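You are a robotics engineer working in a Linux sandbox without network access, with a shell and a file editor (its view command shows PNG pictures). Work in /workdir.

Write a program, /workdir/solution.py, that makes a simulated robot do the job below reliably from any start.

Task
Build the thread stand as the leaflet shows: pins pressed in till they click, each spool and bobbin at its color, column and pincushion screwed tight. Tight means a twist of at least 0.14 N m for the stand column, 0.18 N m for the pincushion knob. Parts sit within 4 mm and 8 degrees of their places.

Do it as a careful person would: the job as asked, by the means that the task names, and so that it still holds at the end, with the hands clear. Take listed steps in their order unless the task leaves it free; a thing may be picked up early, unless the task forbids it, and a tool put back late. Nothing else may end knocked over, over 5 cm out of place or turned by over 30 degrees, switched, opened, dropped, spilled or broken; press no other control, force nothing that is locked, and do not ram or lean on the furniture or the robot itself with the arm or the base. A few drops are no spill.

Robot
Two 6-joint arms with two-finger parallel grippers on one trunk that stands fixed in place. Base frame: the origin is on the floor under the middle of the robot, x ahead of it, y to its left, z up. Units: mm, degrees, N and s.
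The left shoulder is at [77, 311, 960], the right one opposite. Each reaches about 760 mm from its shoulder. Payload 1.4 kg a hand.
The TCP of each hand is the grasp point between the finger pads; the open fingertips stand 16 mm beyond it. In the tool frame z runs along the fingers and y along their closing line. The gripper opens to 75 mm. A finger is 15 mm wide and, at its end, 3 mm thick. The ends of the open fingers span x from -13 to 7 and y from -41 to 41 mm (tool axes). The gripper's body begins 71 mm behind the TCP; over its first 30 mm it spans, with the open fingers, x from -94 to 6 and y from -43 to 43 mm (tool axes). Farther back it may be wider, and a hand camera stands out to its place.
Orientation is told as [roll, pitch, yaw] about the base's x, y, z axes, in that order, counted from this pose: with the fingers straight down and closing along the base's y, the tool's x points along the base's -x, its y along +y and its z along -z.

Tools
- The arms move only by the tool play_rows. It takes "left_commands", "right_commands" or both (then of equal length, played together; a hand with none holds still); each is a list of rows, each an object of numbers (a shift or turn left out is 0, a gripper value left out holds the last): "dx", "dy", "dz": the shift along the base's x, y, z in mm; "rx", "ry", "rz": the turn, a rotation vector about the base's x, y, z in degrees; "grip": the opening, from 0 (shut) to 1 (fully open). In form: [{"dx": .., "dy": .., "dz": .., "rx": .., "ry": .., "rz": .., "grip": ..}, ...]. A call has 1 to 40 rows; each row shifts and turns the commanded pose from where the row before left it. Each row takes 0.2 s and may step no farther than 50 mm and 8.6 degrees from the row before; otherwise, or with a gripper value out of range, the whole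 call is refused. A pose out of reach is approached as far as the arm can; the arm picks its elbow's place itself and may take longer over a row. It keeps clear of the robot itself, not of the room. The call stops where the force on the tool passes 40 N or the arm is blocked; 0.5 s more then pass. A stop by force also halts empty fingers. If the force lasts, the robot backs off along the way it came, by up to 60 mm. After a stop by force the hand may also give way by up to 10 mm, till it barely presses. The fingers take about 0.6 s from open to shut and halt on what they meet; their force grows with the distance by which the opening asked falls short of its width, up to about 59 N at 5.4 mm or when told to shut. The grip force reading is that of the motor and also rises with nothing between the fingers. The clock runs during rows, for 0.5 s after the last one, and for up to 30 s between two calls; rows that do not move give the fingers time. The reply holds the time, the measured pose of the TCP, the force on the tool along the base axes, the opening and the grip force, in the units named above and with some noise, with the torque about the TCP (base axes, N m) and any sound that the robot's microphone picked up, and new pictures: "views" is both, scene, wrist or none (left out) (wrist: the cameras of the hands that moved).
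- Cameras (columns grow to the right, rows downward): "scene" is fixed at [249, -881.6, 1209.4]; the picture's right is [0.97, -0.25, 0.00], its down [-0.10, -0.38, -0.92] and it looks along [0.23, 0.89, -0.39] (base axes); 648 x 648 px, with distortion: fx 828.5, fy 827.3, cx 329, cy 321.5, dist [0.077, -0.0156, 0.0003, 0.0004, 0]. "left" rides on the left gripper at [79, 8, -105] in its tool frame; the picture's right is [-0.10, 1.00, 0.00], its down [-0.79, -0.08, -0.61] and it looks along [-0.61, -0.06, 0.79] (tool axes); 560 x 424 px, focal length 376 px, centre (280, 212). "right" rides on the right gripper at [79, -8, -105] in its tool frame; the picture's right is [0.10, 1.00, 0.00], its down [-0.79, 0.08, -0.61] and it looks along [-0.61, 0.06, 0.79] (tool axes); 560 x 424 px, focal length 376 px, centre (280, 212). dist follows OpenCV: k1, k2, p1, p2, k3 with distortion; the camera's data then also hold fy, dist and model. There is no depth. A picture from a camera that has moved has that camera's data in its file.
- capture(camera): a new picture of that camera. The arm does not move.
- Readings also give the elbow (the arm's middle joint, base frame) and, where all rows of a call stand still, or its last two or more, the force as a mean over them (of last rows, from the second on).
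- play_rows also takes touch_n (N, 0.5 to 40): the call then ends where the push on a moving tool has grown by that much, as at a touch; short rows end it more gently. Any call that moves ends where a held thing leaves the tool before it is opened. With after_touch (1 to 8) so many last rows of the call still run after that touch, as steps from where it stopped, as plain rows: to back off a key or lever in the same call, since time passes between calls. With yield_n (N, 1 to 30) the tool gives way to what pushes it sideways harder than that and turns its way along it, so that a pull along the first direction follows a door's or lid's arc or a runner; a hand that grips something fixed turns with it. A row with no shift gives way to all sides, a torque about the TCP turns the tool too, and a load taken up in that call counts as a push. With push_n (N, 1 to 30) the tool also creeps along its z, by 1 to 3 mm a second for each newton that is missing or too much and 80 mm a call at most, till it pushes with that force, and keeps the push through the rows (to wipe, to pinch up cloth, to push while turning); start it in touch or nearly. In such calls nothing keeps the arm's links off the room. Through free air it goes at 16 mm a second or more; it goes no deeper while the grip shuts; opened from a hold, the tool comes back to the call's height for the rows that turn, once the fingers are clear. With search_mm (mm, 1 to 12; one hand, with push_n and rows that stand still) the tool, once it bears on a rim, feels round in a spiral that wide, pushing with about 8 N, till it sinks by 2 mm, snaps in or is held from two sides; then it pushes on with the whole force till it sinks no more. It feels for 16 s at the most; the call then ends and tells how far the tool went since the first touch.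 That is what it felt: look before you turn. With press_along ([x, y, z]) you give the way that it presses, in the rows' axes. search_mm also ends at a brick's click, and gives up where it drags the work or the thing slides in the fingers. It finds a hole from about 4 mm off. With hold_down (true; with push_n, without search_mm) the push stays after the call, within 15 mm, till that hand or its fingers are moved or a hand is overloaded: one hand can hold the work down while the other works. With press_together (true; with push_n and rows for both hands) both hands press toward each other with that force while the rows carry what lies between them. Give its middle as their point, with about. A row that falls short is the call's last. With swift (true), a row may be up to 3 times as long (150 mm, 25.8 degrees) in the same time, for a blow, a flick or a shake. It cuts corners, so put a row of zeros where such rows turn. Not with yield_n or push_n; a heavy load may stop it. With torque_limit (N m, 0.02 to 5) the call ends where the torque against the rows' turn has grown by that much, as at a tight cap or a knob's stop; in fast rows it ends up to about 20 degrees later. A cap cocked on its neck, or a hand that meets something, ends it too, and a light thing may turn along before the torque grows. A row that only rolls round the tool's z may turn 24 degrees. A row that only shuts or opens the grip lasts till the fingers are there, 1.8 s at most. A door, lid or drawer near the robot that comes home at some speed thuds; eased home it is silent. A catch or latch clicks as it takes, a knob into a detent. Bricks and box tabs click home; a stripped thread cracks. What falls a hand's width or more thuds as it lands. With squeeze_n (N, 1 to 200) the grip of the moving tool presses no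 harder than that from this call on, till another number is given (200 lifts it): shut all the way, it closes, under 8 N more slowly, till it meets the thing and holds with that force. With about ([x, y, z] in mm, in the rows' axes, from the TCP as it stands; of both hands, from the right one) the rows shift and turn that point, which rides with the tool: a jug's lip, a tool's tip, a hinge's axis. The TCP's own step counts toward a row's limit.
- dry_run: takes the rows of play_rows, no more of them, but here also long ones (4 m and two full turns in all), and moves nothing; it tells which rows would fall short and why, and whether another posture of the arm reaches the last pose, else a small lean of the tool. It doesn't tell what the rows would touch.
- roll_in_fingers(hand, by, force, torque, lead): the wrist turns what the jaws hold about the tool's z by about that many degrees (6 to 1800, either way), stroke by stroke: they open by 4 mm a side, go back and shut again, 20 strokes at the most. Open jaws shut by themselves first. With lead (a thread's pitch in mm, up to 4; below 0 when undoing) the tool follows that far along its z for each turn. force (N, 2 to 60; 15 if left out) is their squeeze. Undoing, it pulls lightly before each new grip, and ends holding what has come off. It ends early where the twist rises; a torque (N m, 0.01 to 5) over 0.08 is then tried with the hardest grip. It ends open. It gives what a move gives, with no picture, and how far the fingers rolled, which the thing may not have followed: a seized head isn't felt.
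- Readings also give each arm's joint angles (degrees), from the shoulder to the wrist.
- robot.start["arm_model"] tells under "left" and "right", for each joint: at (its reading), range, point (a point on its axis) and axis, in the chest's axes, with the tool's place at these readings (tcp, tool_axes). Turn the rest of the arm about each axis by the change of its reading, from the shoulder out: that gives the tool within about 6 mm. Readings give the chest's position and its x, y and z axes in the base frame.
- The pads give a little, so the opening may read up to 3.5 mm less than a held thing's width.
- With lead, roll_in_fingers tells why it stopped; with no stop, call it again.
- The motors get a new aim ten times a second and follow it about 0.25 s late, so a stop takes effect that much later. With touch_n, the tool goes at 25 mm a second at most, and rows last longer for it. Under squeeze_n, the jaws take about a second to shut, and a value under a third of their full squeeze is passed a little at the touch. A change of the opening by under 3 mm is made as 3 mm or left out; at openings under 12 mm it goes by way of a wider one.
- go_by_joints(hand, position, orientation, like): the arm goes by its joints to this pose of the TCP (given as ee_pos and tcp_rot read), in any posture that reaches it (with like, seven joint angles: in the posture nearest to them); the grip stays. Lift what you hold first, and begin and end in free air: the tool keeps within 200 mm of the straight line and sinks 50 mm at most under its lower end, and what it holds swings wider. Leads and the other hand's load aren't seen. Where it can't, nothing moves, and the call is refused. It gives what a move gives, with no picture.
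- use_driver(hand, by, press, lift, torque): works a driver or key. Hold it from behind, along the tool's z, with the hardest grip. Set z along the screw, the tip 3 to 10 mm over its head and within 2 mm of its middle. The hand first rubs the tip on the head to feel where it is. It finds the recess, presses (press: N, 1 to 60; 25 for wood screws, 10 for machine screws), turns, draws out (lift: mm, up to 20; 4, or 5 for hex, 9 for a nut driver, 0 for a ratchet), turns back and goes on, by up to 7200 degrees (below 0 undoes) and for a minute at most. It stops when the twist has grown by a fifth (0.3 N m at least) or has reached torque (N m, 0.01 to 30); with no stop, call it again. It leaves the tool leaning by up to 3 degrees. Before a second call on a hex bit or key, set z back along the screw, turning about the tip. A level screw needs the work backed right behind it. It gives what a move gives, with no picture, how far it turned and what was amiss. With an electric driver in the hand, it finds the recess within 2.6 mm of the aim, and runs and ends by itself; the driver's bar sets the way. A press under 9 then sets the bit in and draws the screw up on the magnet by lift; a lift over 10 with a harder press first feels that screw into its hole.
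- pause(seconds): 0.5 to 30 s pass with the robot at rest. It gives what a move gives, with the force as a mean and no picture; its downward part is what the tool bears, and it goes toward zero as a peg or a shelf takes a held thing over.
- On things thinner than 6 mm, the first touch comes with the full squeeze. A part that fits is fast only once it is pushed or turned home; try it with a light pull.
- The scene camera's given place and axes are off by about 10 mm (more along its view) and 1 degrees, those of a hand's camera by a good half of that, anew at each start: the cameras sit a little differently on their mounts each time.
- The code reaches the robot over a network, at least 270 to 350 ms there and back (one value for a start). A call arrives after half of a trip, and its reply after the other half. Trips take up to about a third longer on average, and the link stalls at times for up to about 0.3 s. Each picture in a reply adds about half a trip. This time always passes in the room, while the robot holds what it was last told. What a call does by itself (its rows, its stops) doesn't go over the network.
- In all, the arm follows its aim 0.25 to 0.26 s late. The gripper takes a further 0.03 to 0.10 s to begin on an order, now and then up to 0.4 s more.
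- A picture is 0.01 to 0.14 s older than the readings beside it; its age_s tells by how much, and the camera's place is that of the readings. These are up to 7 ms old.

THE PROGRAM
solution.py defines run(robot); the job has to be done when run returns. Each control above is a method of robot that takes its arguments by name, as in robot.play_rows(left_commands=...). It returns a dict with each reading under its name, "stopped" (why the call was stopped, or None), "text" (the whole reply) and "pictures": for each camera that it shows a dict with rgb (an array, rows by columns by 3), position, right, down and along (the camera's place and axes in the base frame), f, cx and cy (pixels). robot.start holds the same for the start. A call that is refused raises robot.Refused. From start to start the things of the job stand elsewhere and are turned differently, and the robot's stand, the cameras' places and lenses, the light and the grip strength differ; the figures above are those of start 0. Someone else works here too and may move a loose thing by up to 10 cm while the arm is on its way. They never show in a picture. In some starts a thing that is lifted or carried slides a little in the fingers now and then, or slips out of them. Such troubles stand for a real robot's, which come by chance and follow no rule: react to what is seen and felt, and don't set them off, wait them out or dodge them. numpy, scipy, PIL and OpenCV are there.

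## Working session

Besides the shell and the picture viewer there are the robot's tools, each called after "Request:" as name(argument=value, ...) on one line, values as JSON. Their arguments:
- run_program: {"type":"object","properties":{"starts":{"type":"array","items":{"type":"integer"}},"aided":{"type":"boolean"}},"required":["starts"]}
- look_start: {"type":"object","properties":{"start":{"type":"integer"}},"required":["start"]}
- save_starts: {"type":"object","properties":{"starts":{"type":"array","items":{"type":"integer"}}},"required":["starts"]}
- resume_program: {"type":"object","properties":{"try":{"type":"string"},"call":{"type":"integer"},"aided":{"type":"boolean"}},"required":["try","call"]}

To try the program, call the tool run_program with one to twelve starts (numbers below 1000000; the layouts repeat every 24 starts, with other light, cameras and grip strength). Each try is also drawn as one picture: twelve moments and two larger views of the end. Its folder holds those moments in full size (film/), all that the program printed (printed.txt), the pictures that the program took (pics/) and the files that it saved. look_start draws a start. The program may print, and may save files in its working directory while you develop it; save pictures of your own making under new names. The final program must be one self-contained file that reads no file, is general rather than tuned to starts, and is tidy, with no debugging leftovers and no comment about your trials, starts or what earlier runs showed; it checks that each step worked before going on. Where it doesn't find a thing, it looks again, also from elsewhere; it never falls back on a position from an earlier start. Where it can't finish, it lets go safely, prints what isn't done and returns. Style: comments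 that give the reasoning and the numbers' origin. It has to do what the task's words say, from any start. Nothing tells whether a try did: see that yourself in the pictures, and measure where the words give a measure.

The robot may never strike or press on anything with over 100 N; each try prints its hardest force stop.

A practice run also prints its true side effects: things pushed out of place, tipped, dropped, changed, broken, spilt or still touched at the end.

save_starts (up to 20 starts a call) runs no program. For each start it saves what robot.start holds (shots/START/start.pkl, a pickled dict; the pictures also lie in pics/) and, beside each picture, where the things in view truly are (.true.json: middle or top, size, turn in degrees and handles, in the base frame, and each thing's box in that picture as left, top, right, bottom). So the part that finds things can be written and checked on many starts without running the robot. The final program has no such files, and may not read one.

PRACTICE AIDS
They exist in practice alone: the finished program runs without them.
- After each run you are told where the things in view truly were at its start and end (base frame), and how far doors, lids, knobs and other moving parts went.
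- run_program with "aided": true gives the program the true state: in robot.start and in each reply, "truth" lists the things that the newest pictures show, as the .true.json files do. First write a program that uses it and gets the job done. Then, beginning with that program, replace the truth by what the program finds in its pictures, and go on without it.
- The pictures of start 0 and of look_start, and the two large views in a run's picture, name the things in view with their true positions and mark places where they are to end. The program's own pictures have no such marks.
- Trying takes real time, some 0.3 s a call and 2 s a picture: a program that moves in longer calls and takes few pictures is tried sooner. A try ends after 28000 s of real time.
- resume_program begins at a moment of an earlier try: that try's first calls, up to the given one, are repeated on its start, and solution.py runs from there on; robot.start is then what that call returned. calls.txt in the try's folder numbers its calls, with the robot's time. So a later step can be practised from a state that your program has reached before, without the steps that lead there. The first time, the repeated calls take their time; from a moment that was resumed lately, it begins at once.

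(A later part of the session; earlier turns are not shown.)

```bash
cd /workdir; cat src/50_things.py src/55_shapes.py; cat dev/trace.py dev/y4.py dev/sm.py
```

```text
# ---------------------------------------------------------------------------
# The parts: all are turned shapes, so a profile tells what is seen of them
# from any side and how near a point is to them.
# ---------------------------------------------------------------------------

TABLE, BOARD_TOP, BASE_TOP = 750.0, 758.0, 771.5


class Shape:
    """A profile of (radius, height, material) runs from the axis at the foot round to the
    axis at the top. A material reaches from its corner to the next. The origin is at half height."""

    def __init__(self, name, profile, reversible=False):
        self.name, self.reversible = name, reversible
        corners = np.array([corner[:2] for corner in profile], float)
        self.radius, self.height = corners[:, 0].max(), corners[:, 1].max()
        self.size = math.hypot(self.radius, self.height / 2)
        self.corners = corners - [0, self.height / 2]
        self.materials = [corner[2] for corner in profile]
        self.runs = np.roll(self.corners, -1, axis=0) - self.corners
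        self.lengths = np.hypot(*self.runs.T)
        self.runs /= self.lengths[:, None]
        # Points on the surface, about 3 mm apart.
        rings = [corner + run * way for corner, run, length in zip(self.corners[:-1], self.runs, self.lengths)
                 for way in np.arange(0, length, 3)]
        self.surface = np.array([at_height(r * heading(a), z) for r, z in rings
                                 for a in np.linspace(0, 2 * math.pi, int(2 * r) + 1, endpoint=False)])
        # A table of signed distances in steps of 0.25 mm, to 12 mm outside the part.
        self.origin = np.array([0.0, -self.height / 2 - 12])
        solid = np.zeros((int(4 * self.height) + 97, int(4 * self.radius) + 49), np.uint8)
        cv2.fillPoly(solid, [np.round((self.corners - self.origin) * 4).astype(np.int32)], 1)
        self.distances = (cv2.distanceTransform(1 - solid, cv2.DIST_L2, 5)
                          - cv2.distanceTransform(solid, cv2.DIST_L2, 5)) / 4

    def distance(self, radius, height):
        rows, columns = self.distances.shape
        column, row = radius * 4 + 0.5, (height - self.origin[1]) * 4 + 0.5
        c, r = np.minimum(column, columns - 1), np.clip(row, 0, rows - 1)
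        return self.distances[r.astype(int), c.astype(int)] + np.hypot(column - c, row - r) / 4

    def rest_height(self, tilt):
        """How high the origin is when the shape touches the ground with its axis at this tilt."""
        return (self.corners[:, 0] * math.sin(tilt) - self.corners[:, 1] * math.cos(tilt)).max()

    def outline(self, eye, spacing):
        """The edges that an eye sees (both in the part's own frame), about `spacing` mm apart."""
        far, bearing = math.hypot(eye[0], eye[1]) + 1e-6, math.atan2(eye[1], eye[0])
        outward = self.runs[:, ::-1] * [1, -1]
        # A band faces the eye where gain * cos(angle from the eye's bearing) > level.
        gain = outward[:, 0] * far
        level = outward[:, 0] * self.corners[:, 0] - outward[:, 1] * (eye[2] - self.corners[:, 1])
        found = []
        for i, (r, z) in enumerate(self.corners):
            (dr, dz), (pr, pz) = self.runs[i], self.runs[i - 1]
            here, before = self.materials[i], self.materials[i - 1]
            if abs(level[i]) < abs(gain[i]) and outward[i, 0] > 0 and here:
                count = max(1, round(self.lengths[i] / spacing))
                way = (np.arange(count) + 0.5) * self.lengths[i] / count
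                for side in (-1, 1):
                    a = side * math.acos(level[i] / gain[i])
                    found += [(r + dr * s, z + dz * s, a, dr, 0, dz, -dz, 0, dr, here, 0) for s in way]
            if r < 1:
                continue
            bend = pr * dz - pz * dr
            crease = not here & before or abs(bend) > 0.8
            count = int(np.clip(2 * math.pi * r / spacing, 10, 90))
            for a in (np.arange(count) + 0.5) * 2 * math.pi / count:
                facing = gain[i] * math.cos(a) > level[i], gain[i - 1] * math.cos(a) > level[i - 1]
                if facing[0] and here and (crease if facing[1] else bend > 0):
                    found.append((r, z, a, 0, 1, 0, dr, 0, dz, here, before * facing[1]))
                elif facing[1] and before and (crease if facing[0] else bend > 0):
                    found.append((r, z, a, 0, 1, 0, -pr, 0, -pz, before, 0))
        rows = np.array(found).reshape(-1, 11)
        c, s = np.cos(rows[:, 2] + bearing), np.sin(rows[:, 2] + bearing)
        points = np.c_[rows[:, 0] * c, rows[:, 0] * s, rows[:, 1]]
        tangents, inward = (np.c_[v[:, 0] * c - v[:, 1] * s, v[:, 0] * s + v[:, 1] * c, v[:, 2]]
                            for v in (rows[:, 3:6], rows[:, 6:9]))
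        # Drop what the part itself covers.
        rays = eye - points
        rays /= np.linalg.norm(rays, axis=1)[:, None]
        probes = points[:, None] + rays[:, None] * np.geomspace(1, 2 * self.size, 24)[:, None]
        clear = self.distance(np.hypot(probes[..., 0], probes[..., 1]), probes[..., 2]).min(1) > -0.6
        return [a[clear] for a in (points, tangents, inward, rows[:, 9].astype(np.uint16),
                                   rows[:, 10].astype(np.uint16))]


# The base, as the leaflet shows it from above: clockwise from the peg, 60 degrees apart.
COLOURS = {"red": RED, "yellow": YELLOW, "green": GREEN, "blue": BLUE, "purple": PURPLE}
SITE_CIRCLE, DISC_RADIUS, DISC_RISE = 57.4, 18.4, 0.6
SITES = {name: SITE_CIRCLE * heading(-60 * DEG * i) for i, name in enumerate(["peg", *COLOURS])}


class BaseShape(Shape):
    """The base adds the rims of its coloured discs, which tell how it is turned, and the
    parts that stand on it. These are upright things in its own frame."""

    def __init__(self, parts=()):
        super().__init__("base", [(0, 0, 0), (82, 0.6, WOOD), (82, 20, WOOD), (0, 20, 0)])
        self.parts = list(parts)

    def outline(self, eye, spacing):
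        pieces = [(None, super().outline(eye, 1.5 * spacing))]
        count = int(np.clip(2 * math.pi * DISC_RADIUS / spacing, 16, 48))
        out = np.array([heading(a) for a in np.arange(count) * 2 * math.pi / count])
        for name, colour in COLOURS.items():
            middle = at_height(SITES[name], self.height / 2 + DISC_RISE)
            pieces.append((None, [middle + DISC_RADIUS * out, np.cross(UP, out), -out,
                                  np.full(count, colour, np.uint16), np.full(count, WOOD, np.uint16)]))
        for part in self.parts:
            points, tangents, inward, inner, outer = part.shape.outline(eye - part.p, spacing)
            # Parts that are only slipped on have a millimetre of play.
            play = 0 if part.shape in (STUD, PEG, COLUMN, PIN) else ROUGH
            pieces.append((part, [part.p + points, tangents, inward, inner | play, outer]))
        columns = [np.concatenate(column) for column in zip(*(piece for _, piece in pieces))]
        owners = np.concatenate([np.full(len(piece[0]), id(owner)) for owner, piece in pieces])
        clear = (owners == id(None)) | (columns[0][:, 2] > self.height / 2 - 0.5)
        for part in self.parts:
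            clear &= (owners == id(part)) | ~part.covers(columns[0], eye)
        return [column[clear] for column in columns]


class Thing:
    """A shape at a pose; its axis points from its foot to its top."""

    def __init__(self, shape, p, R):
        self.shape, self.p, self.R = shape, np.array(p, float), R
        self.support = self.evidence = self.in_sight = 0.0

    @property
    def axis(self):
        return self.R[:, 2]

    def at(self, height):
        """The point on the axis that far above the foot."""
        return self.p + self.axis * (height - self.shape.height / 2)

    def carried(self, p, R):
        """The thing after its frame has been put at a pose."""
        return Thing(self.shape, p + R @ self.p, R @ self.R)

    def relative(self, p, R):
        """The thing in the frame of a pose."""
        thing = copy.copy(self)
        thing.p, thing.R = (self.p - p) @ R, R.T @ self.R
        return thing

    def surface(self):
        return self.p + self.shape.surface @ self.R.T

    def distance(self, points):
        offset = points - self.p
        height = offset @ self.axis
        return self.shape.distance(np.sqrt(np.maximum((offset ** 2).sum(-1) - height ** 2, 0)), height)

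    def outline(self, view, others=()):
        spacing = max(4 * norm(view.eye - self.p) / view.f, self.shape.size / 18)
        points, tangents, inward, inner, outer = self.shape.outline((view.eye - self.p) @ self.R, spacing)
        points = self.p + points @ self.R.T
        clear = np.ones(len(points), bool)
        for other in others:
            if norm(other.p - self.p) > 1 or other.shape is not self.shape:
                clear &= ~other.covers(points, view.eye)
        return points[clear], tangents[clear] @ self.R.T, inward[clear] @ self.R.T, inner[clear], outer[clear]

    def covers(self, points, eye):
        """Which points the cylinder round this thing hides from an eye."""
        start, ray = (eye - self.p) @ self.R, (points - eye) @ self.R
        a = (ray[:, :2] ** 2).sum(1) + 1e-9
        middle = -ray[:, :2] @ start[:2] / a
        spread = middle ** 2 - (start[:2] @ start[:2] - self.shape.radius ** 2) / a
        half = np.sqrt(np.maximum(spread, 0))
        ends = (np.array([[-0.5], [0.5]]) * self.shape.height - start[2]) / (ray[:, 2] + 1e-9)
        enter, leave = np.maximum(middle - half, ends.min(0)), np.minimum(middle + half, ends.max(0))
        return (spread > 0) & (enter < np.minimum(leave, 0.985)) & (leave > 0)


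def search(guess, views, spans, frame=np.eye(3), others=()):
    """Try a guessed thing at all places up to `spans` mm along the first two axes of frame.

    Returns it at the best one, with the agreement summed over its outline as evidence.
    """
    step = max(1.7 * min(norm(view.eye - guess.p) / view.f for view in views), max(spans) / 22)
    a, b = (grid.ravel() for grid in np.meshgrid(*[np.arange(-int(s / step), int(s / step) + 1) for s in spans]))
    places = guess.p + step * (np.outer(a, frame[:, 0]) + np.outer(b, frame[:, 1]))
    total = np.zeros(len(places))
    for view in views:
        outline = guess.outline(view, others)
        skip = len(outline[0]) // 90 + 1
        shifts = view.project(places) - view.project(guess.p)
        total += skip * view.match([column[::skip] for column in outline], shifts).sum(0)
    best = (total - 0.1 * abs(total.max()) * (a * a + b * b) * (step / max(spans)) ** 2).argmax()
    thing = Thing(guess.shape, places[best], guess.R)
    thing.evidence = total[best]
    return thing


def fit(guess, views, shifts, turns, reaches=(4, 3, 2), frame=np.eye(3), others=(), pivot=None, start=None):
    """Move a guessed thing onto its edges in the pictures, and return it as a new one.

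    shifts (mm) and turns (degrees) say how far off the guess may be along and about the
    axes of frame, at the point pivot. The thing is placed as the last picture shows it; the
    other cameras may be a millimetre off. The result's evidence is the number of its
    outline's points that lie on edges, and its support their share.
    """
    thing = Thing(guess.shape, (start or guess).p, (start or guess).R)
    views, offsets = [copy.copy(view) for view in views], np.zeros(3 * len(views) - 3)
    prior = np.eye(6 + len(offsets))
    prior[:3, :3] = frame.T / np.array(shifts, float)[:, None]
    prior[3:6, 3:6] = frame.T / (np.array(turns, float)[:, None] * DEG)
    lever = np.zeros(3) if pivot is None else (pivot - guess.p) @ guess.R
    for reach in reaches:
        anchor = thing.p + thing.R @ lever
        slopes, misses, sures, weights, in_sight = [np.zeros((0, len(prior)))], [[]], [[]], [[]], 0
        for index, view in enumerate(views):
            outline = thing.outline(view, others)
            if len(outline[0]) == 0:
                continue
            rough = 1 + (outline[3] >= ROUGH) * 0.8 * view.f / norm(view.eye - thing.p)
            seen, sure, normals, pixels = view.edges(outline, max(reach, round(rough.max())))
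            in_sight += seen.sum()
            points, sure, normals, pixels, rough = (a[sure > 0] for a in (outline[0], sure, normals, pixels, rough))
            # How each point's pixel moves along its normal as the point moves.
            local = (points - view.eye) @ view.axes
            slope = np.c_[normals, -(normals * local[:, :2]).sum(1) / local[:, 2]] * (view.f / local[:, 2:])
            slope = slope @ view.axes.T / rough[:, None]
            slopes.append(np.c_[slope, np.cross(points - anchor, slope), np.kron(np.eye(len(views))[index, :-1], slope)])
            misses.append(((pixels - view.project(points)) * normals).sum(1) / rough)
            sures.append(sure)
            # Errors within a picture are related: it counts as 20 points of 0.4 pixels at most.
            weights.append(sure * min(1, 20 / max(sure.sum(), 1)) / 0.4 ** 2)
        slopes, misses, sures, weights = (np.concatenate(a) for a in (slopes, misses, sures, weights))
        drift = prior @ np.r_[anchor - guess.p - guess.R @ lever, turn_of(thing.R @ guess.R.T), offsets]
        left = misses
        for scale in (reach, reach / 2, reach / 3, reach / 3):
            weighted = slopes.T * (weights / (1 + (left / scale) ** 2) ** 2)
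            step = np.linalg.solve(weighted @ slopes + prior.T @ prior, weighted @ misses - prior.T @ drift)
            left = misses - slopes @ step
        thing.R = turn(step[3:6]) @ thing.R
        thing.p = anchor + step[:3] - thing.R @ lever
        offsets += step[6:]
        for view, shift in zip(views, step[6:].reshape(-1, 3)):
            view.eye = view.eye - shift
        thing.evidence = float(sures @ np.exp(-(left / 1.2) ** 2))
        thing.support, thing.in_sight = thing.evidence / max(in_sight, 1), in_sight
        if thing.evidence < 3:
            break
    return thing


def mirrored(lower_half, height):
    """The whole profile of a part that is alike at both ends."""
    materials = [corner[2] for corner in lower_half]
    upper = zip(lower_half[::-1], materials[-2::-1] + [0])
    return lower_half + [(r, height - z, material) for (r, z, _), material in upper]


# The profiles are measured from close pictures. Bores count as dark spots.
METAL = GREY_SPOT | DARK
BASE = BaseShape()
STUD = Shape("base stud", [(0, 0, 0), (3.9, 0, BRASS), (3.9, 12, BRASS), (2.9, 13, BRASS), (0, 13, 0)])
PEG = Shape("peg", [(0, 0, 0), (5.5, 0, WOOD), (5.5, 12, WOOD), (3.5, 14, WOOD), (0, 14, 0)])
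COLUMN = Shape("column", [(0, 0, DARK), (4.2, 0, WOOD), (12.4, 0, WOOD), (12.4, 12.7, WOOD), (10.3, 21.6, WOOD),
                          (10.3, 81, WOOD), (12.4, 89.6, WOOD), (12.4, 94.8, WOOD), (2.9, 94.8, BRASS),
                          (2.9, 107.8, BRASS), (1.7, 109, BRASS), (0, 109, 0)])
# A pin's end mirrors the colour of the disc that it nears.
GLOSS = BRASS | WOOD | DARK | RED | YELLOW | GREEN
PIN = Shape("pin", mirrored([(0, 0, GLOSS), (1.7, 0, GLOSS), (2.5, 0.8, GLOSS), (2.5, 12, BRASS)], 75), reversible=True)
SPOOLS = {name: Shape(name + " spool", mirrored(
    [(0, 0, DARK), (3.3, 0, PALE), (5, 0, colour), (11.4, 0, PALE), (13.5, 0, PALE), (13.5, 3.2, PALE),
     (12.8, 3.2, colour)], 45), reversible=True) for name, colour in COLOURS.items()}
BOBBINS = {name: Shape(name + " bobbin", mirrored(
    [(0, 0, DARK), (3, 0, colour), (10, 0, colour), (10, 0.8, colour), (9.15, 0.8, colour)], 11.6),
    reversible=True) for name, colour in COLOURS.items()}
# The thimble's side mirrors whatever it stands on.
MIRROR = METAL | PALE | BOARD | WOOD
THIMBLE = Shape("thimble", [(0, 0, DARK), (7, 0, MIRROR), (8.9, 0, MIRROR), (7.8, 19, MIRROR),
                            (6.9, 22, METAL | PALE), (0, 22, 0)])
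DISH = Shape("dish", [(0, 0, 0), (3.4, 0, TEAL), (37.5, 0, TEAL), (39.1, 14.5, TEAL), (35.5, 14.5, TEAL),
                      (35.1, 3.4, TEAL), (3.4, 3.4, 0), (0, 3.4, 0)])
CLOTH = PINK | ROUGH
CUSHION = Shape("pincushion", [(0, 0, DARK), (3.2, 0, WOOD), (11.8, 0, WOOD), (11.8, 13.5, WOOD),
                               (20.8, 19, WOOD | BOARD), (20.8, 30.5, CLOTH)]
                + [(22 * math.cos(a), 36.2 + 14.3 * math.sin(a), CLOTH) for a in np.arange(0, 91, 15) * DEG])
import sys,pickle,time,traceback
np.set_printoptions(precision=1,suppress=True,linewidth=200)
class Spy:
    def __init__(s,robot): s.r=robot; s.calls=0; s.pics=0; s.t=robot.start['time_s']; s.start=robot.start; s.Refused=robot.Refused; s.truth={}
    def __getattr__(s,n):
        f=getattr(s.r,n)
        def g(**k):
            r=f(**k); s.calls+=1; s.t=r['time_s']
            if r['pictures']:
                s.pics+=1
                for p in r['pictures'].values(): p['n']=s.pics
            if r['stopped']: say('STOP',r['stopped'])
            if r.get('heard'): say('heard',r['heard'])
            return r
        return g
SPY=None; REC=None
def say(*a): print('%4.0f c%d p%d'%(SPY.t,SPY.calls,SPY.pics),*a)
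def rec(*a): pickle.dump(a,REC); REC.flush()
def pack(t): return None if t is None else (t.shape.name,t.p,t.R,[(x.shape.name,x.p) for x in getattr(t.shape,'parts',[])],t.support,t.evidence)
_vi=View.__init__
def _view_init(self,arm,picture):
    _vi(self,arm,picture); self.n=picture.get('n',0); self.truth=arm.reply.get('truth')
    rec('view',self.n,dict(side=arm.side,motors=arm.motors,command=arm.command,opening=arm.opening,errors=arm.errors,t=SPY.t,truth=self.truth,white=arm.white,held=pack(arm.held),pic={k:picture[k] for k in('f','cx','cy')}))
View.__init__=_view_init
def wrap_(cls,name,after=None,before=None):
    f=getattr(cls,name)
    def g(self,*a,**k):
        c0=time.process_time(); b=before(self,*a,**k) if before else None
        try: r=f(self,*a,**k)
        except Trouble as e: say('!',name,e); raise
        if after: after(self,r,b,time.process_time()-c0,*a,**k)
        return r
    setattr(cls,name,g)
def tl(t): return '%s %s t%.0f s%.2f e%.0f'%(t.shape.name,t.p,angle(t.axis,UP)/DEG,t.support,t.evidence)
TN={'spool':'embroidery spool','bobbin':'bobbin','dish':'notions dish','thimble':'thimble','pin':'spool pin','column':'stand column','pincushion':'pincushion knob'}
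def _base(s,r,b,c,view):
    rec('fit',view.n,'base',pack(r)); say('  base',r.p,'d',r.p-b.p,'yaw%+.1f'%(turn_of(r.R@b.R.T)[2]/DEG),'s%.2f e%.0f'%(r.support,r.evidence))
wrap_(Eyes,'sight_base',_base,lambda s,v:s.table.base)
def _held(s,r,b,c,view,*a,**k):
    t=r.carried(*view.tool); t.support,t.evidence=r.support,r.evidence; rec('fit',view.n,'held',pack(t)); say('  held d',r.p-b.p,'turn',turn_of(swing(b.axis,r.axis))/DEG,'s%.2f e%.0f'%(r.support,r.evidence),'SLID' if s.gripped is not b else '','w',view.arm.opening)
wrap_(Hands,'sight_held',_held,lambda s,v,*a,**k:s.gripped)
def _insp(s,r,b,c,guess):
    say('inspect',guess.shape.name,guess.p,'->',tl(r[0]) if r[0] else None,'cpu%.0f'%c)
    for v in r[1]: rec('fit',v.n,'inspect',pack(r[0] or guess))
wrap_(Eyes,'inspect',_insp)
def _refit(s,r,b,c,thing,views):
    if sys._getframe(2).f_code.co_name=='reach': rec('fit',views[-1].n,'reach%d'%len(views),pack(r)); say('  refit',len(views),'d',r.p-thing.p,'s%.2f e%.0f'%(r.support,r.evidence))
wrap_(Eyes,'refit',_refit)
def hl(h): return '%s lean%.0f d%.0f az%.0f c%.1f'%(h.arm.side,h.grasp.lean/DEG,h.grasp.pad[2],math.atan2(*-h.grasp.hand(h.thing)[1][1::-1,0])/DEG,h.cost)
wrap_(Planner,'route',lambda s,r,b,c,*a:say('route',hl(r[0]),'->',hl(r[1]),r[1].thing.p,'t%.0f'%(angle(r[1].thing.axis,UP)/DEG),'SEAT' if r[2] else 'REST','cpu%.0f'%c))
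wrap_(Arm,'settle',lambda s,r,b,c,*a,**k:k.get('tries')!=0 and say('  settle %.1f in %d'%(r,SPY.calls-b)),lambda *a,**k:SPY.calls)
def ft(a): return 'F %s'%np.array(a.reply[a.side+'_contact_force'])
wrap_(Arm,'sink',lambda s,r,b,c,way,force:say('  sink %.1f:'%way,s.pose()[0]-b[0],'in',SPY.calls-b[1],ft(s)),lambda s,*a:(s.pose()[0],SPY.calls))
wrap_(Hands,'close',lambda s,r,b,c,arm,g,sh:say('  close',arm.opening,arm.reply[arm.side+'_grasp_force']))
wrap_(Hands,'put',lambda s,r,b,c,h:say('put',tl(s.table.loose[-1])))
wrap_(Builder,'insert',lambda s,r,b,c,h,seat:say('inserted',seat.shape.name))
def tru(arm):
    if not arm.held or not arm.reply.get('truth'): return ''
    t=arm.held.carried(*arm.pose()); L=[x for x in arm.reply['truth'] if x['name']==TN[t.shape.name.split()[-1]] and norm(x['centre']-t.p)<25]
    return 'bel %.1f true %s t%s'%(t.at(0)[2],L[0]['foot_top_z'][0],L[0]['tilt']) if L else ''
wrap_(Builder,'sink_and_aim',lambda s,r,b,c,arm,seat,*a:say('  depth %.1f'%s.depth(arm,seat,*r),tru(arm)))
wrap_(Builder,'bearing_aim',lambda s,r,b,c,arm,seat,*a:say('  bears',arm.held.shape.name,'%.1f'%b),lambda s,*a:s.depth(*a))
wrap_(Builder,'lower',lambda s,r,b,c,arm,seat,*a:say('  lowered',r,'%.1f'%s.depth(arm,seat,*a),tru(arm)))
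wrap_(Builder,'check',lambda s,r,b,c,seat,*a:say('checked',seat.shape.name,'%.1f'%r,'looks',SPY.pics-b),lambda *a:SPY.pics)
wrap_(Builder,'slide_base',lambda s,r,b,c,h,shift:say('slid base',hl(h),shift))
wrap_(Builder,'lift_off',lambda s,r,b,c,*a:say('lifted off'))
wrap_(Builder,'press_top',lambda s,r,b,c,*a:say('pressed top'))
def _sent(s,r,b,c,*a,**k):
    rec('send',SPY.calls,SPY.t,s.side,s.command,s.motors,s.lead.copy(),s.reply[s.side+'_contact_force'],s.reply[s.side+'_torque'],sys._getframe(2).f_code.co_name)
    if sys._getframe(3).f_code.co_name=='press':
        L=sys._getframe(3).f_locals; h,t=s.pose(); say('    push',L['force'],h+t@L['point']-L['p']-L['R']@L['point'],turn_of(t@L['R'].T)/DEG,ft(s))
wrap_(Arm,'send',_sent)
wrap_(Builder,'press',lambda s,r,b,c,arm,*a,**k:say('press',arm.clicked,SPY.calls-b,ft(arm)),lambda *a,**k:SPY.calls)
wrap_(Builder,'off_seat',lambda s,r,b,c,seat,v:say('height',seat.shape.name,*([None] if r is None else ['s%.2f'%r.support,'t%.0f'%(angle(r.axis,UP)/DEG),'%.1f'%r.p[2]])))
wrap_(Builder,'swing_round',lambda s,r,b,c,arm,pose,ax,an,push=0,**k:push and say('  swing %.0f push %d twist %.2f'%(an[-1]/DEG,push,r),ft(arm)))
wrap_(Planner,'stroke',lambda s,r,b,c,*a:say('stroke',r[0] and hl(r[0]),'%.0f'%(r[1]/DEG)))
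def _surv(s,r,b,c):
    say('survey cpu%.0f'%c,'base',s.table.base.p,'front',MAP_X[s.table.top].min(),'; '.join('%s %s t%.0f s%.2f'%(t.shape.name,t.p[:2].astype(int),angle(t.axis,UP)/DEG,t.support) for t in s.table.loose if t.support<.5 or angle(t.axis,UP)>.2))
wrap_(Eyes,'survey',_surv)
wrap_(Calibration,'solve',lambda s,r,b,c:say('calib %.2f'%r,len(s.sightings)))
SEATS=[x for seats in STEPS for x in seats]
def state(s,*a):
    say('=====',*[x[0].shape.name for x in a]); tb=s.table
    rec('state',SPY.calls,dict(mounted=[SEATS.index(x) for x in s.mounted],done=[SEATS.index(x) for x in s.done],arms=[(a.errors,a.command,a.lead,a.white) for a in s.arms],base=pack(tb.base),loose=[pack(t) for t in tb.loose]))
    pickle.dump({k:v for k,v in tb.__dict__.items() if k not in('base','loose')},open('maps.pkl','wb'))
wrap_(Builder,'advance',None,state); wrap_(Builder,'audit',None,state)
def records(d):
    f=open(f'/workdir/runs/{d}/rec.pkl','rb'); o=[]
    while True:
        try: o.append(pickle.load(f))
        except EOFError: return o
ALLSHAPES={s.name:s for s in [STUD,PEG,COLUMN,PIN,THIMBLE,DISH,CUSHION,*SPOOLS.values(),*BOBBINS.values()]}
def unpack(k):
    t=Thing(BaseShape([Thing(ALLSHAPES[n],p,np.eye(3)) for n,p in k[3]]) if k[0]=='base' else ALLSHAPES[k[0]],k[1],k[2]); t.support,t.evidence=k[4:]; return t
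def resumed(robot,d,call):
    S=[r[2] for r in records(d) if r[0]=='state' and r[1]==call][-1]; b=Builder(robot)
    for a,v in zip(b.arms,S['arms']): a.errors,a.command,a.lead,a.white=v
    tb=b.table=Table.__new__(Table); tb.__dict__.update(pickle.load(open(f'/workdir/runs/{d}/maps.pkl','rb')))
    tb.base,tb.loose=unpack(S['base']),[unpack(k) for k in S['loose']]; b.planner=Planner(b.arms,tb)
    b.mounted={SEATS[i]:p for i,p in zip(S['mounted'],tb.base.shape.parts[2:])}; b.done={SEATS[i] for i in S['done']}; b.handy=tb.base.p.copy() if b.mounted else None; return b
def onward(b,steps,limit=3600,tries=3):
    """build, going on past failed steps"""
    for seats in steps:
        sh=seats[0].shape; site=seats[0].site
        if SPY.t>limit: return
        if sh not in(PIN,COLUMN,THIMBLE) and not any(x.shape in(PIN,COLUMN) and apart(x.site,site)<1 for x in b.done): continue
        if 'bobbin' in sh.name and not any('spool' in x.shape.name and apart(x.site,site)<1 for x in b.done): continue
        try:
            for _ in range(4*len(seats)):
                if free:=[x for x in seats if x not in b.done]: b.persist(b.advance,free,tries=tries)
        except Trouble: say('GAVE UP',sh.name)
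def dev(f):
    def run(robot):
        global SPY,REC
        SPY=Spy(robot); REC=open('rec.pkl','wb'); sys.stdout=open('out.txt','w',buffering=1); t0=time.time()
        try: f(SPY)
        except Exception: traceback.print_exc(file=sys.stdout)
        finally: say('END real %.0f cpu %.0f'%(time.time()-t0,time.process_time())); sys.stdout=sys.__stdout__
    return run
run=dev(run)
import os,random
def faults(b):
    k=int(os.getcwd().split('start')[-1]); rnd=random.Random(k); cols=list(COLOURS)
    phases=[0.15,0.5,0.75,1.0,'hover']
    plan={n:rnd.choice(phases) for n in ['pin',rnd.choice(cols)+' spool',rnd.choice(cols)+' bobbin',rnd.choice(['thimble','column']),rnd.choice(['dish','pincushion'])]}
    skip={'pin':rnd.randrange(5)}; say('faults',plan,skip)
    def drop(arm):
        n=arm.held.shape.name; say('DROP',n,plan.pop(n),arm.held.carried(*arm.pose()).p)
        arm.grip(b.grasp.opening); arm.grip(b.grasp.opening); arm.grip(0); raise Trouble('dropped on purpose')
    travel=Eyes.travel; carry=Hands.carry; saa=Builder.sink_and_aim; st={'on':False}
    def carry_(s,hold):
        n=hold.arm.held.shape.name
        if skip.get(n,0)>0: skip[n]-=1; st['armed']=False
        else: st['armed']=n in plan
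        st['on']=st['armed'] and plan[n]!='hover'
        try: return carry(s,hold)
        finally: st['on']=False
    def travel_(s,arm,goal,**k):
        if st['on'] and arm.held and goal is not None:
            way=s.planner.way(arm,goal,arm.held); arm.follow(paced(way[:max(2,round(len(way)*plan[arm.held.shape.name]))],170)); drop(arm)
        return travel(s,arm,goal,**k)
    def saa_(s,arm,*a):
        if st.get('armed') and plan.get(arm.held.shape.name)=='hover': drop(arm)
        return saa(s,arm,*a)
    Eyes.travel,Hands.carry,Builder.sink_and_aim=travel_,carry_,saa_
@dev
def run(robot):
    b=Builder(robot); faults(b); b.persist(b.survey); onward(b,STEPS,limit=3800,tries=6)
    with contextlib.suppress(Trouble): b.persist(b.audit)
    b.persist(b.finish); say('MISSING',[x.shape.name for x in SEATS if x not in b.done])
"""sm.py run: one-line-per-step summary of all its starts"""
import sys,glob,re
for d in sorted(glob.glob(f'/workdir/runs/{sys.argv[1]}*'),key=lambda d:int(d.split('start')[1])):
    L=open(d+'/out.txt').read().split('\n'); o=[]; sinks=0; cur=''
    for i,l in enumerate(L):
        w=l.split()
        if 'Traceback' in l: o.append('CRASH '+' '.join(x.strip() for x in L[i:] if 'Error' in x or 'Trouble' in x)[:150]+' @'+[x.split()[-1] for x in L[i:] if x.startswith('  File')][-1])
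        elif l.startswith('Trouble'): o.append('<'+l[9:].replace('the ','')[:60]+' '+L[i-1].split()[2]+'>')
        elif len(w)<4: continue
        elif w[3]=='=====':
            n=''.join(x[0] for x in w[4:-1])+(w[-1][:3] if w[-1]!='pincushion' else 'cush') if len(w)>4 else 'drag'; o.append('|'+n); sinks=0
        elif w[3]=='inspect' and 'None' in l: o.append('miss')
        elif w[3]=='depth': sinks+=1
        elif w[3]=='GAVE': o.append('GAVEUP')
        elif w[3]=='pressed': o.append('top')
        elif w[3]=='checked' and int(w[-1])>0: o.append('looks'+w[-1])
        elif w[3]=='inserted': sinks-=w[4] in('pin','column','pincushion'); o[-1]+='' if sinks==1 else f'x{sinks}'
        elif w[3]=='put': o.append('put')
        elif w[3]=='DROP': o.append('DROP:'+l.split('[')[0].split()[-1]+w[2])
        elif w[3]=='MISSING': o.append(l[l.index('MISS'):])
        elif w[3]=='STOP': o.append('STOP:'+l.split('STOP')[1][:40])
        elif w[3]=='heard' and 'snap' not in l: o.append('HEARD:'+w[4])
        elif 'SLID' in l: o.append('slid'+w[2])
        elif w[3]=='press': o.append('' if w[4]=='True' else 'noclick')
        elif w[3]=='height' and w[4] not in('column','pincushion') and w[-1]!='None' and abs(float(w[-1]))>1.5: o.append('h='+w[-1]+w[2])
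        elif w[3]=='swing' and int(w[6])>6: cur=w[8]
        elif w[3]=='END': o.append(f't{w[0]} cpu{w[-1]}')
        if cur and (len(w)>3 and w[3] in('=====','END')): o.insert(-1,'T'+cur); cur=''
    print(d.split('/')[-1],' '.join(x for x in o if x).replace(' |','|'))
```

```bash
cd /workdir; python dev/sm.py 038 | cut -c1-2600; echo; python dev/sm.py 036 | cut -c1-900; cat dev/d7.py dev/p3.py dev/ov.py | cut -c1-260
```

```text
038_start98 |col T0.40|pin DROP:1.0p62 h=3.9p65 looks2 <fingers miss pin's top p70>|pin h=3.7p71 looks1 h=3.8p75 <fingers miss pin's top p76>|pin <pin is not in its place p80>|pin miss miss miss miss miss miss miss miss miss miss miss miss miss miss miss miss miss miss miss miss miss miss <pin is nowhere to be seen p156>|pin noclick slidp168 <pin does not come down where it should p168>|pin <pin does not come down where it should p171> GAVEUP|thi <thimble does not come down where it should p174>|thi <thimble does not come down where it should p178>|thi <thimble does not come down where it should p182>|thi put DROP:0.75p191 <dropped on purpose p191>|thix2|dis|cush DROP:hoverp219 <pincushion is not in its place p224>|cush miss miss miss miss miss <pincushion is nowhere to be seen p250>|cush miss <pincushion is nowhere to be seen p264>|cush miss <pincushion is nowhere to be seen p278>|cush miss <pincushion is nowhere to be seen p292>|cush miss miss <pincushion is nowhere to be seen p308> GAVEUP|drag <dish is not in its place p316>|drag MISSING ['pin', 'pin', 'pin', 'pin', 'pin', 'red spool', 'yellow spool', 'green spool', 'blue spool', 'purple spool', 'red bobbin', 'yellow bobbin', 'green bobbin', 'blue bobbin', 'purple bobbin', 'dish', 'pincushion'] t2060 cpu271
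038_start100 |col DROP:hoverp41 <column is not in its place p46>|col miss <there is no way to bring column to its place p54>|col <there is no way to bring column to its place p56>|col <there is no way to bring column to its place p58>|col <there is no way to bring column to its place p60>|col <there is no way to bring column to its place p62> GAVEUP|pin|pin x4|pin h=8.4p107|pin|pin <pin is not where it was p125>|pin DROP:1.0p130 <pin is not in its place p135>|pin slidp140 <pin sits too badly in fingers p140>|pin put <fingers did not close on pin p147>|pin <fingers did not close on pin p152>|pin <fingers did not close on pin p157> GAVEUP|rspo|yspo DROP:0.75p173 <dropped on purpose p173>|yspo miss put|yspo|bspo|pspo|rbob|ybob h=-1.8p237|bbob DROP:1.0p242 <blue bobbin is not in its place p247>|bbob miss miss miss miss miss <blue bobbin is nowhere to be seen p273>|bbob miss miss <blue bobbin is nowhere to be seen p289>|bbob miss miss <blue bobbin is nowhere to be seen p305>|bbob miss miss <blue bobbin is nowhere to be seen p321>|bbob miss miss <blue bobbin is nowhere to be seen p337> GAVEUP|pbob|thi slidp354 put|thi put|thi put|thix2|drag MISSING ['column', 'pin', 'green spool', 'green bobbin', 'blue bobbin', 'dish', 'pincushion'] t2388 cpu265
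038_start108 |col DROP:0.75p40 <dropped on purpose p40>|col miss <there is no way to bring column to its place p48>|col <there is no way to bring column to its place p50>|col <there is no way to bring column to its place p52>|col <there is no way to bring column to its place p54>|col <there is no way to bring column to its place p56> GAVEUP|pin x2|pin DROP:1.0p79 <pin is not in its place p84>|pin|pin h=12.9p106|pin|pin h=8.5p129|rspo|yspo DROP:0.5p146 <dropped on purpose p146>|yspo miss <there is no way to bring yellow spool to its place p154>|yspo <there is no way to bring yellow spool to its place p156>|yspo <there is no way to bring yellow spool to its place p158>|yspo <there is no way to bring yellow spool to its place p160>|yspo <there is no way to bring yellow spool to its place p162> GAVEUP|gspo put|gspo|bspo|pspo|rbob DROP:0.15p206 <dropped on purpose p206>|rbob miss put|rbob looks2|gbob h=-2.1p241|bbob|pbob put|pbob|thix2|drag MISSING ['column', 'yellow spool', 'yellow bobbin', 'dish', 'pincushion'] t1738 cpu216
038_start110 |col miss T0.42|pin h=-1.7p74|pin h=9.1p84|pin x4 h=9.4p103|pin DROP:1.0p109 <pin is not in its place p114>|pin miss noclick <pin has tipped in fingers p131>|pin put h=9.2p144|pin <pin has tipped in fingers p152>|pin put noclick noclick noclick <pin has tipped in fingers p180>|pin put put|pin <pin has tipped in fingers p200>|pin <pin has tipped in fingers p203>|pin put <fingers did not close on pin p210>|pin noclick <pin has tipped in fingers p223>|pin noclick h=3.9p234 looks2 h=3.5p235 noclick h=3.7p236 noclick h=3.7p237 noclick top top h=3.8p238|rspo <base is not where it was p244>|rspo slidp245|yspo|gspo slidp264|bspo DROP:0.75p275 HEARD:thud <dropped on purpose p275>|bspo miss <blue spool is not in its place p295>|bspo miss <left arm finds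 no free way p306>|bspo put <blue spool is not in its place p327>|bspo miss put|bspo <blue spool is not in its place p354>|bspo miss <there is no way to bring blue spool to its place p362>|bspo <there is no way to bring blue spool to its place p364>|bspo <there is no way to bring blue spool to its place p366>|bspo <there is no way to bring blue spool to its place p368>|bspo <there is no way to bring blue spool to its place p370> GAVEUP|pspo|rbobx4 h=-1.6p402|ybob|gbob h=-1.7p423|pbob DROP:hoverp430 <purple bobbin is not in its place p435>|pbob miss <there is no way to bring purple bobbin to its place p443>|pbob <there is no way to bring purple bobbin to its place p445>|pbob <there is no way to bring purple bobbin to its place p447>|pbob <there is no way to bring purple bobbin to its place p449>|pbob <there is no way to bring purple bobbin to its place p451> GAVEUP|thi <thimble is not where it was p454>|thi <thimble is not where it was p457>|thi <thimble is not where it was p460>|thi <thimble is not where it was p463>|thi <thimble is not where it was p466>|thi <thimble is not where it was p469> GAVEUP|dis|cush DROP:hoverp487 <pincushion is not in its place p492>|cush miss miss miss <pincushion is nowhere to be seen p514>|cush miss miss <pincushion is nowhere to be seen p530>|cush miss miss <pincushion is nowhere to be seen p546>|cush miss miss <pincushion is nowhere to be seen p562>|cush miss miss <pincushion is nowhere to be seen p578> GAVEUP|drag <dish is not in its place p586>|drag <column is not in its place p594>|drag MISSING ['column', 'blue spool', 'blue bobbin', 'purple bobbin', 'thimble', 'dish', 'pincushion'] t3913 cpu402
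038_start118 |col T0.41|pin slidp64 slidp65 <pin has tipped in fingers p66>|pin noclick <pin has tipped in fingers p74>|pin STOP: stopped in row 2 (left hand): the arm w noclick <pin has tipped in fingers p94>|pin put DROP:0.75p102 <dropped on purpose p102>|pin miss noclick h=4.2p118 h=3.9p119 top h=3.5p120|pin <pin does not go into its place p151>|pin <pin has tipped in fingers p154>|pin STOP: stopped in row 2 (right hand): the arm  noclickx3 <pin is not in its place p174>|pin miss x4|pin slidp230 slidp231 <pin has tipped in fingers p231>|pin put noclick h=4.9p244 h=3.4p245 top h=3.6p247 looks1|pin put|pin <fingers did not close on pin p258>|pin <fingers did not close on pin p263>|pin <fingers did not close on pin p268>|pin <fingers did not close on pin p273>|pin <fingers did not close on pin p278>|pin <fingers did not close on pin p283> GAVEUP|gspo slidp289|bspo|pspo slidp310 <purple spool sits too badly in fingers p310>|pspo put|gbob slidp328 DROP:0.75p328 HEARD:thud <dropped on purpose p328>|gbob miss put|gbob|bbob|pbob|thi DROP:0.75p379 <dropped on purpose p379>|thi miss miss miss miss miss miss miss miss miss miss <thimble is nowhere to be seen p415>|thi miss miss miss <there is no way to bring thimble to its place p435>|thi miss miss miss miss miss miss miss miss miss miss <thimble is nowhere to be seen p471>|thi miss miss <there is no way to bring thimble to its place p489>|thi miss miss miss miss miss miss miss <fingers did not close on thimble p523> GAVEUP|dis slidp529|cush DROP:0.15p539 <dropped on purpose p539>|cushx4 T0.44|drag MISSING ['pin', 'pin', 'red spool', 'yellow spool', 'red bobbin', 'yellow bobbin', 'thimble'] t4276 cpu266
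038_start129 |col DROP:0.5p40 <dropped on purpose p40>|col miss put|col put|col miss T0.46|pin h=9.2p101|pin|pin h=-1.6p124|pin x2|pin DROP:1.0p146 <pin is not in its place p151>|pin miss slidp162 <base is not where it was p163> <base was lost from sight p167> <base was lost from sight p171> <base was lost from sight p175> <base was lost from sight p179> GAVEUP <base was lost from sight p183> <base was lost from sight p187> <base was lost from sight p191> <base was lost from sight p195> <base was lost from sight p199> <base was lost from sight p203> GAVEUP <base was lost from sight p207> <base was lost from sight p211> <base was lost from sight p215> <base was lost from sight p219> <base was lost from sight p223> <base was lost from sight p227> GAVEUP <base was lost from sight p231> HEARD:pop, <base was lost from sight p235> <base was lost from sight p239> <base was lost from sight p243> <base was lost from sight p247> <base was lost from sight p251> GAVEUP <base was lost from sight p255> <base was lost from sight p259> <base was lost from sight p263> <base was lost from sight p267> <base was lost from sight p271> <base was lost from sight p275> GAVEUP <base was lost from sight p279> <base was lost from sight p283> <base was lost from sight p287> <base was lost from sight p291> <base was lost from sight p295> <base was lost from sight p299> GAVEUP <base was lost from sight p303> <base was lost from sight p307> <base was lost from sight p311> <base was lost from sight p315> <base was lost from sight p319> <base was lost from sight p323> GAVEUP <base was lost from sight p327> <base was lost from sight p331> <base was lost from sight p335> <base was lost from sight p339> <base was lost from sight p343> <base was lost from sight p347> GAVEUP <base was lost from sight p351> <base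 was lost from sight p355> <base was lost from sight p359> <base was lost from sight p363> <base was lost from sight p367> <base was lost from sight p371> <base was lost from sight p375> <base was lost from sight p379> CRASH raise Trouble("too much went wrong") <run_path>.Trouble: too much went wrong @persist t2589 cpu316

036_start68 |col T0.44|pin|pin noclick slidp80 <pin does not come down where it should p80>|pin noclick slidp87 <pin does not come down where it should p87>|pin <pin does not come down where it should p90>|pin <pin does not come down where it should p93>|pin noclick h=2.2p99 <fingers miss pin's top p104>|pin <pin is not in its place p108>|pin|pin noclick noclickx2 h=3.6p134 h=3.6p135 top h=3.9p136|pin|pin <there is no way to bring pin to its place p153>|pin miss miss miss miss <there is no way to bring pin to its place p171>|pin miss miss miss <there is no way to bring pin to its place p187>|pin miss <there is no way to bring pin to its place p195>|pin miss miss miss miss <there is no way to bring pin to its place p221>|pin <there is no way to bring pin to its place p223>|pin miss miss <there is no way to bring pin to its place p233>|pin <there is no way to bring pin to its place p235>|p
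036_start71 |col T0.42|pin|pin|pin h=8.8p95|pin|pin|rspo|yspo|gspo|bspo|pspo slidp168|rbob <red bobbin is not where it was p177>|rbob miss looks1|ybob h=-2.1p211 looks2|gbobx2 h=-2.2p222|bbobx3|pbob|thix2|dis <dish is not where it was p260>|dis|cush T0.45|drag t2340 cpu170
036_start76 |col T0.43|pin h=8.5p68|pin h=9.0p80|pin|pin|pin|rspo <red spool does not show between fingers p122>|rspo slidp123|yspo|gspo|bspo|pspo|rbob|ybob <yellow bobbin is not where it was p184>|ybob miss|gbob|bbob|pbob|thi put|thi put|thix2|dis|cushx2 T0.45|drag t2368 cpu179
036_start80 |col T0.44|pin|pin|pin|pin|pin h=9.1p111|rspo miss|yspo|gspo|bspo slidp153|pspo put|pspo|rbobx2|ybobx2|gbob|bbob h=-1.7p221|pbobx2|thix2|dis|cushx2 <pincushion is not where it was p282>|cush looks1 T0.43|drag t2145 cpu170
036_start88 |col T0.40|pin|pin|pin h=9.2p94|pin h=9.0p105|pin|rspo put|rspox2|yspo|gspo|bspo put|bspo|pspo slidp178|rbob looks1|ybobx2 h=-1.9p208|gbob h=-2.0p218|bbob|pbob h=-2.1p239|thix5|dis <dish is not where it was p260>|dis slidp266|cush T0.46|drag t2394 cpu161
036_start105 |col T0.39|pin|pin h=8.6p82|pin|pin|pin h=8.5p115|rspo|yspo|gspox2|bspo|pspo|rbob|ybob looks1|gbob put|gbob|bbob|pbob|thi put|thi <thimble is not where it was p247>|thi miss put|thix7|dis slidp290|cushx2 T0.43|drag t2470 cpu186
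from off import *
from alltruth import ALL
for s in eval(sys.argv[1]):
    arms,tb=loadtable(s); tb.inland=room_in(tb.top); tb.rack=[]; P=Planner(list(arms.values()),tb); t0=time.time(); o=[]
    tb.loose=[t for t in tb.loose if t.shape is not THIMBLE or tb.level[cell_of(t.p)]>750]
    p0=tb.base.p.copy(); n=P.nearer_base()
    if apart(n,p0)>25: tb.base.p=n
    tb.loose=[t for t in tb.loose if t.shape is not COLUMN]; tb.base.shape.parts.append(STEPS[0][0].part())
    seats=list(STEPS[1]); pins=sorted([t for t in tb.loose if t.shape is PIN],key=lambda t:apart(t.p,tb.base.p))
    for t in pins: t.R=np.eye(3); t.p[2]=799.5
    for k in range(5):
        th=pins[min(k,len(pins)-1)]
        if th not in tb.loose: tb.loose.append(th)
        try: pick,put,seat=P.route(th,seats)
        except Trouble: o.append('FAIL'); seat=None; pick=None
        tb.loose.remove(th)
        if pick: o.append(f"{'' if seat else '*'}{pick.arm.side[0].upper()}{pick.grasp.lean/DEG:.0f}:{pick.cost:.1f}+{put.cost:.1f}")
        seat=seat or seats[0]; seats.remove(seat); tb.base.shape.parts.append(seat.part())
    print(s,'%.0fs'%(time.time()-t0),p0[:2].astype(int),tb.base.p[:2].astype(int),'r%.0f'%apart(tb.base.p,P.arms[1].root),' '.join(o),flush=True)
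from p1 import *
def hl(h): return '%s lean%.0f d%.0f az%.0f c%.1f'%(h.arm.side,h.grasp.lean/DEG,h.grasp.pad[2],math.atan2(*-h.grasp.hand(h.thing)[1][1::-1,0])/DEG,h.cost)
def chain(P,t,seats,quiet=False):
    o=[]
    for k in range(4):
        t0=time.time()
        try: pick,put,seat=P.route(t,seats)
        except Trouble as e: o.append('FAIL %.0fs'%(time.time()-t0)); return o,None
        o.append('%s -> %s %s t%.0f %.0fs'%(hl(pick),hl(put),'SEAT' if seat else put.thing.p[:2].astype(int),angle(put.thing.axis,UP)/DEG,time.time()-t0))
        P.table.loose.remove(t)
        if seat: return o,seat
        tilt=angle(put.thing.axis,UP); g=P.table.level[cell_of(put.thing.p)]
        t=resting(t.shape,put.thing.p,g,0 if tilt<.7 else {THIMBLE:94,CUSHION:65}.get(t.shape,90)*DEG,math.atan2(*put.thing.axis[1::-1])); P.table.loose.append(t)
    return o+['LOOP'],None
if __name__=='__main__':
  for c in CASES:
    P,t=setup(*c)
    if t.shape is THIMBLE: t.p[2]=P.table.ground_under(t.p[None])[0]+THIMBLE.rest_height(94*DEG)
    print(c[0],*chain(P,t,[x for x in SEATS if x.shape is t.shape][-1:])[0],sep='\n   ')
"""ov.py run 'ids' [cols size crop_mm]: logged views with the fits that were made in them"""
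from off import *
def records(d):
    f=open(f'/workdir/runs/{d}/rec.pkl','rb'); o=[]
    while True:
        try: o.append(pickle.load(f))
        except EOFError: return o
ALLSHAPES={s.name:s for s in [STUD,PEG,COLUMN,PIN,THIMBLE,DISH,CUSHION,*SPOOLS.values(),*BOBBINS.values()]}
def unpack(k):
    if k is None: return None
    t=Thing(BaseShape([Thing(ALLSHAPES[n],p,np.eye(3)) for n,p in k[3]]) if k[0]=='base' else ALLSHAPES[k[0]],k[1],k[2]); t.support,t.evidence=k[4:]; return t
class Run:
    def __init__(s,d):
        s.d=glob.glob(f'/workdir/runs/{d}')[0].split('/')[-1]; s.R=records(s.d); s.files=sorted(glob.glob(f'/workdir/runs/{s.d}/pics/*.png'),key=lambda f:int(f.split('/')[-1].split('_')[0]))[3:]
        s.V={r[1]:r[2] for r in s.R if r[0]=='view'}
        class Rb: start=pickle.load(open('/workdir/shots/0/start.pkl','rb'))
        s.arms={h:Arm(Rb,h) for h in('left','right')}
        for v in s.V.values(): s.arms[v['side']].errors=v['errors']
    def view(s,n):
        v=s.V[n]; a=s.arms[v['side']]; a.motors,a.command,a.opening,a.white=v['motors'],v['command'],v['opening'],v['white']; a.held=unpack(v['held'])
        w=View(a,dict(v['pic'],rgb=cv2.imread(s.files[n-1])[...,::-1].copy())); w.n=n; w.t=v['t']; w.truth=v['truth']; w.held=a.held; return w
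    def fits(s,n): return {r[2]:unpack(r[3]) for r in s.R if r[0]=='fit' and r[1]==n}
    def table(s,call=None):
        S=[r[2] for r in s.R if r[0]=='state' and (call is None or r[1]<=call)][-1]; tb=Table.__new__(Table); tb.__dict__.update(pickle.load(open(f'/workdir/runs/{s.d}/maps.pkl','rb')))
        tb.inland=room_in(tb.top); tb.base,tb.loose=unpack(S['base']),[unpack(k) for k in S['loose']]; return tb
    def pic(s,n,size=400,crop=None):
        if n not in s.V: return cv2.resize(cv2.imread(s.files[n-1])[::-1,::-1,::-1],(size,size*424//560),interpolation=cv2.INTER_AREA)
        w=s.view(n); F=s.fits(n); T=list(F.values()); main=[t for k,t in F.items() if k!='base']
        c=(main[0].p if main else w.tool[0],crop) if crop else None
        if crop and 'held' in F: c=(F['held'].at(5),crop)
        im=draw(w,T,crop=c,size=size,others=main)[::-1,::-1].copy()
        if not crop: im=cv2.resize(im,(size,size*424//560),interpolation=cv2.INTER_AREA)
        cv2.putText(im,f"{s.d[:3]}/{s.d.split('start')[1]} p{n} t{w.t:.0f}",(4,16),0,.5,(255,0,255),1); return im
if __name__=='__main__':
    A=sys.argv[1:]+[None]*3; r=Run(A[0]); grid([r.pic(n,int(A[3] or 400),A[4] and float(A[4])) for n in eval(A[1])],int(A[2] or 4))
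```

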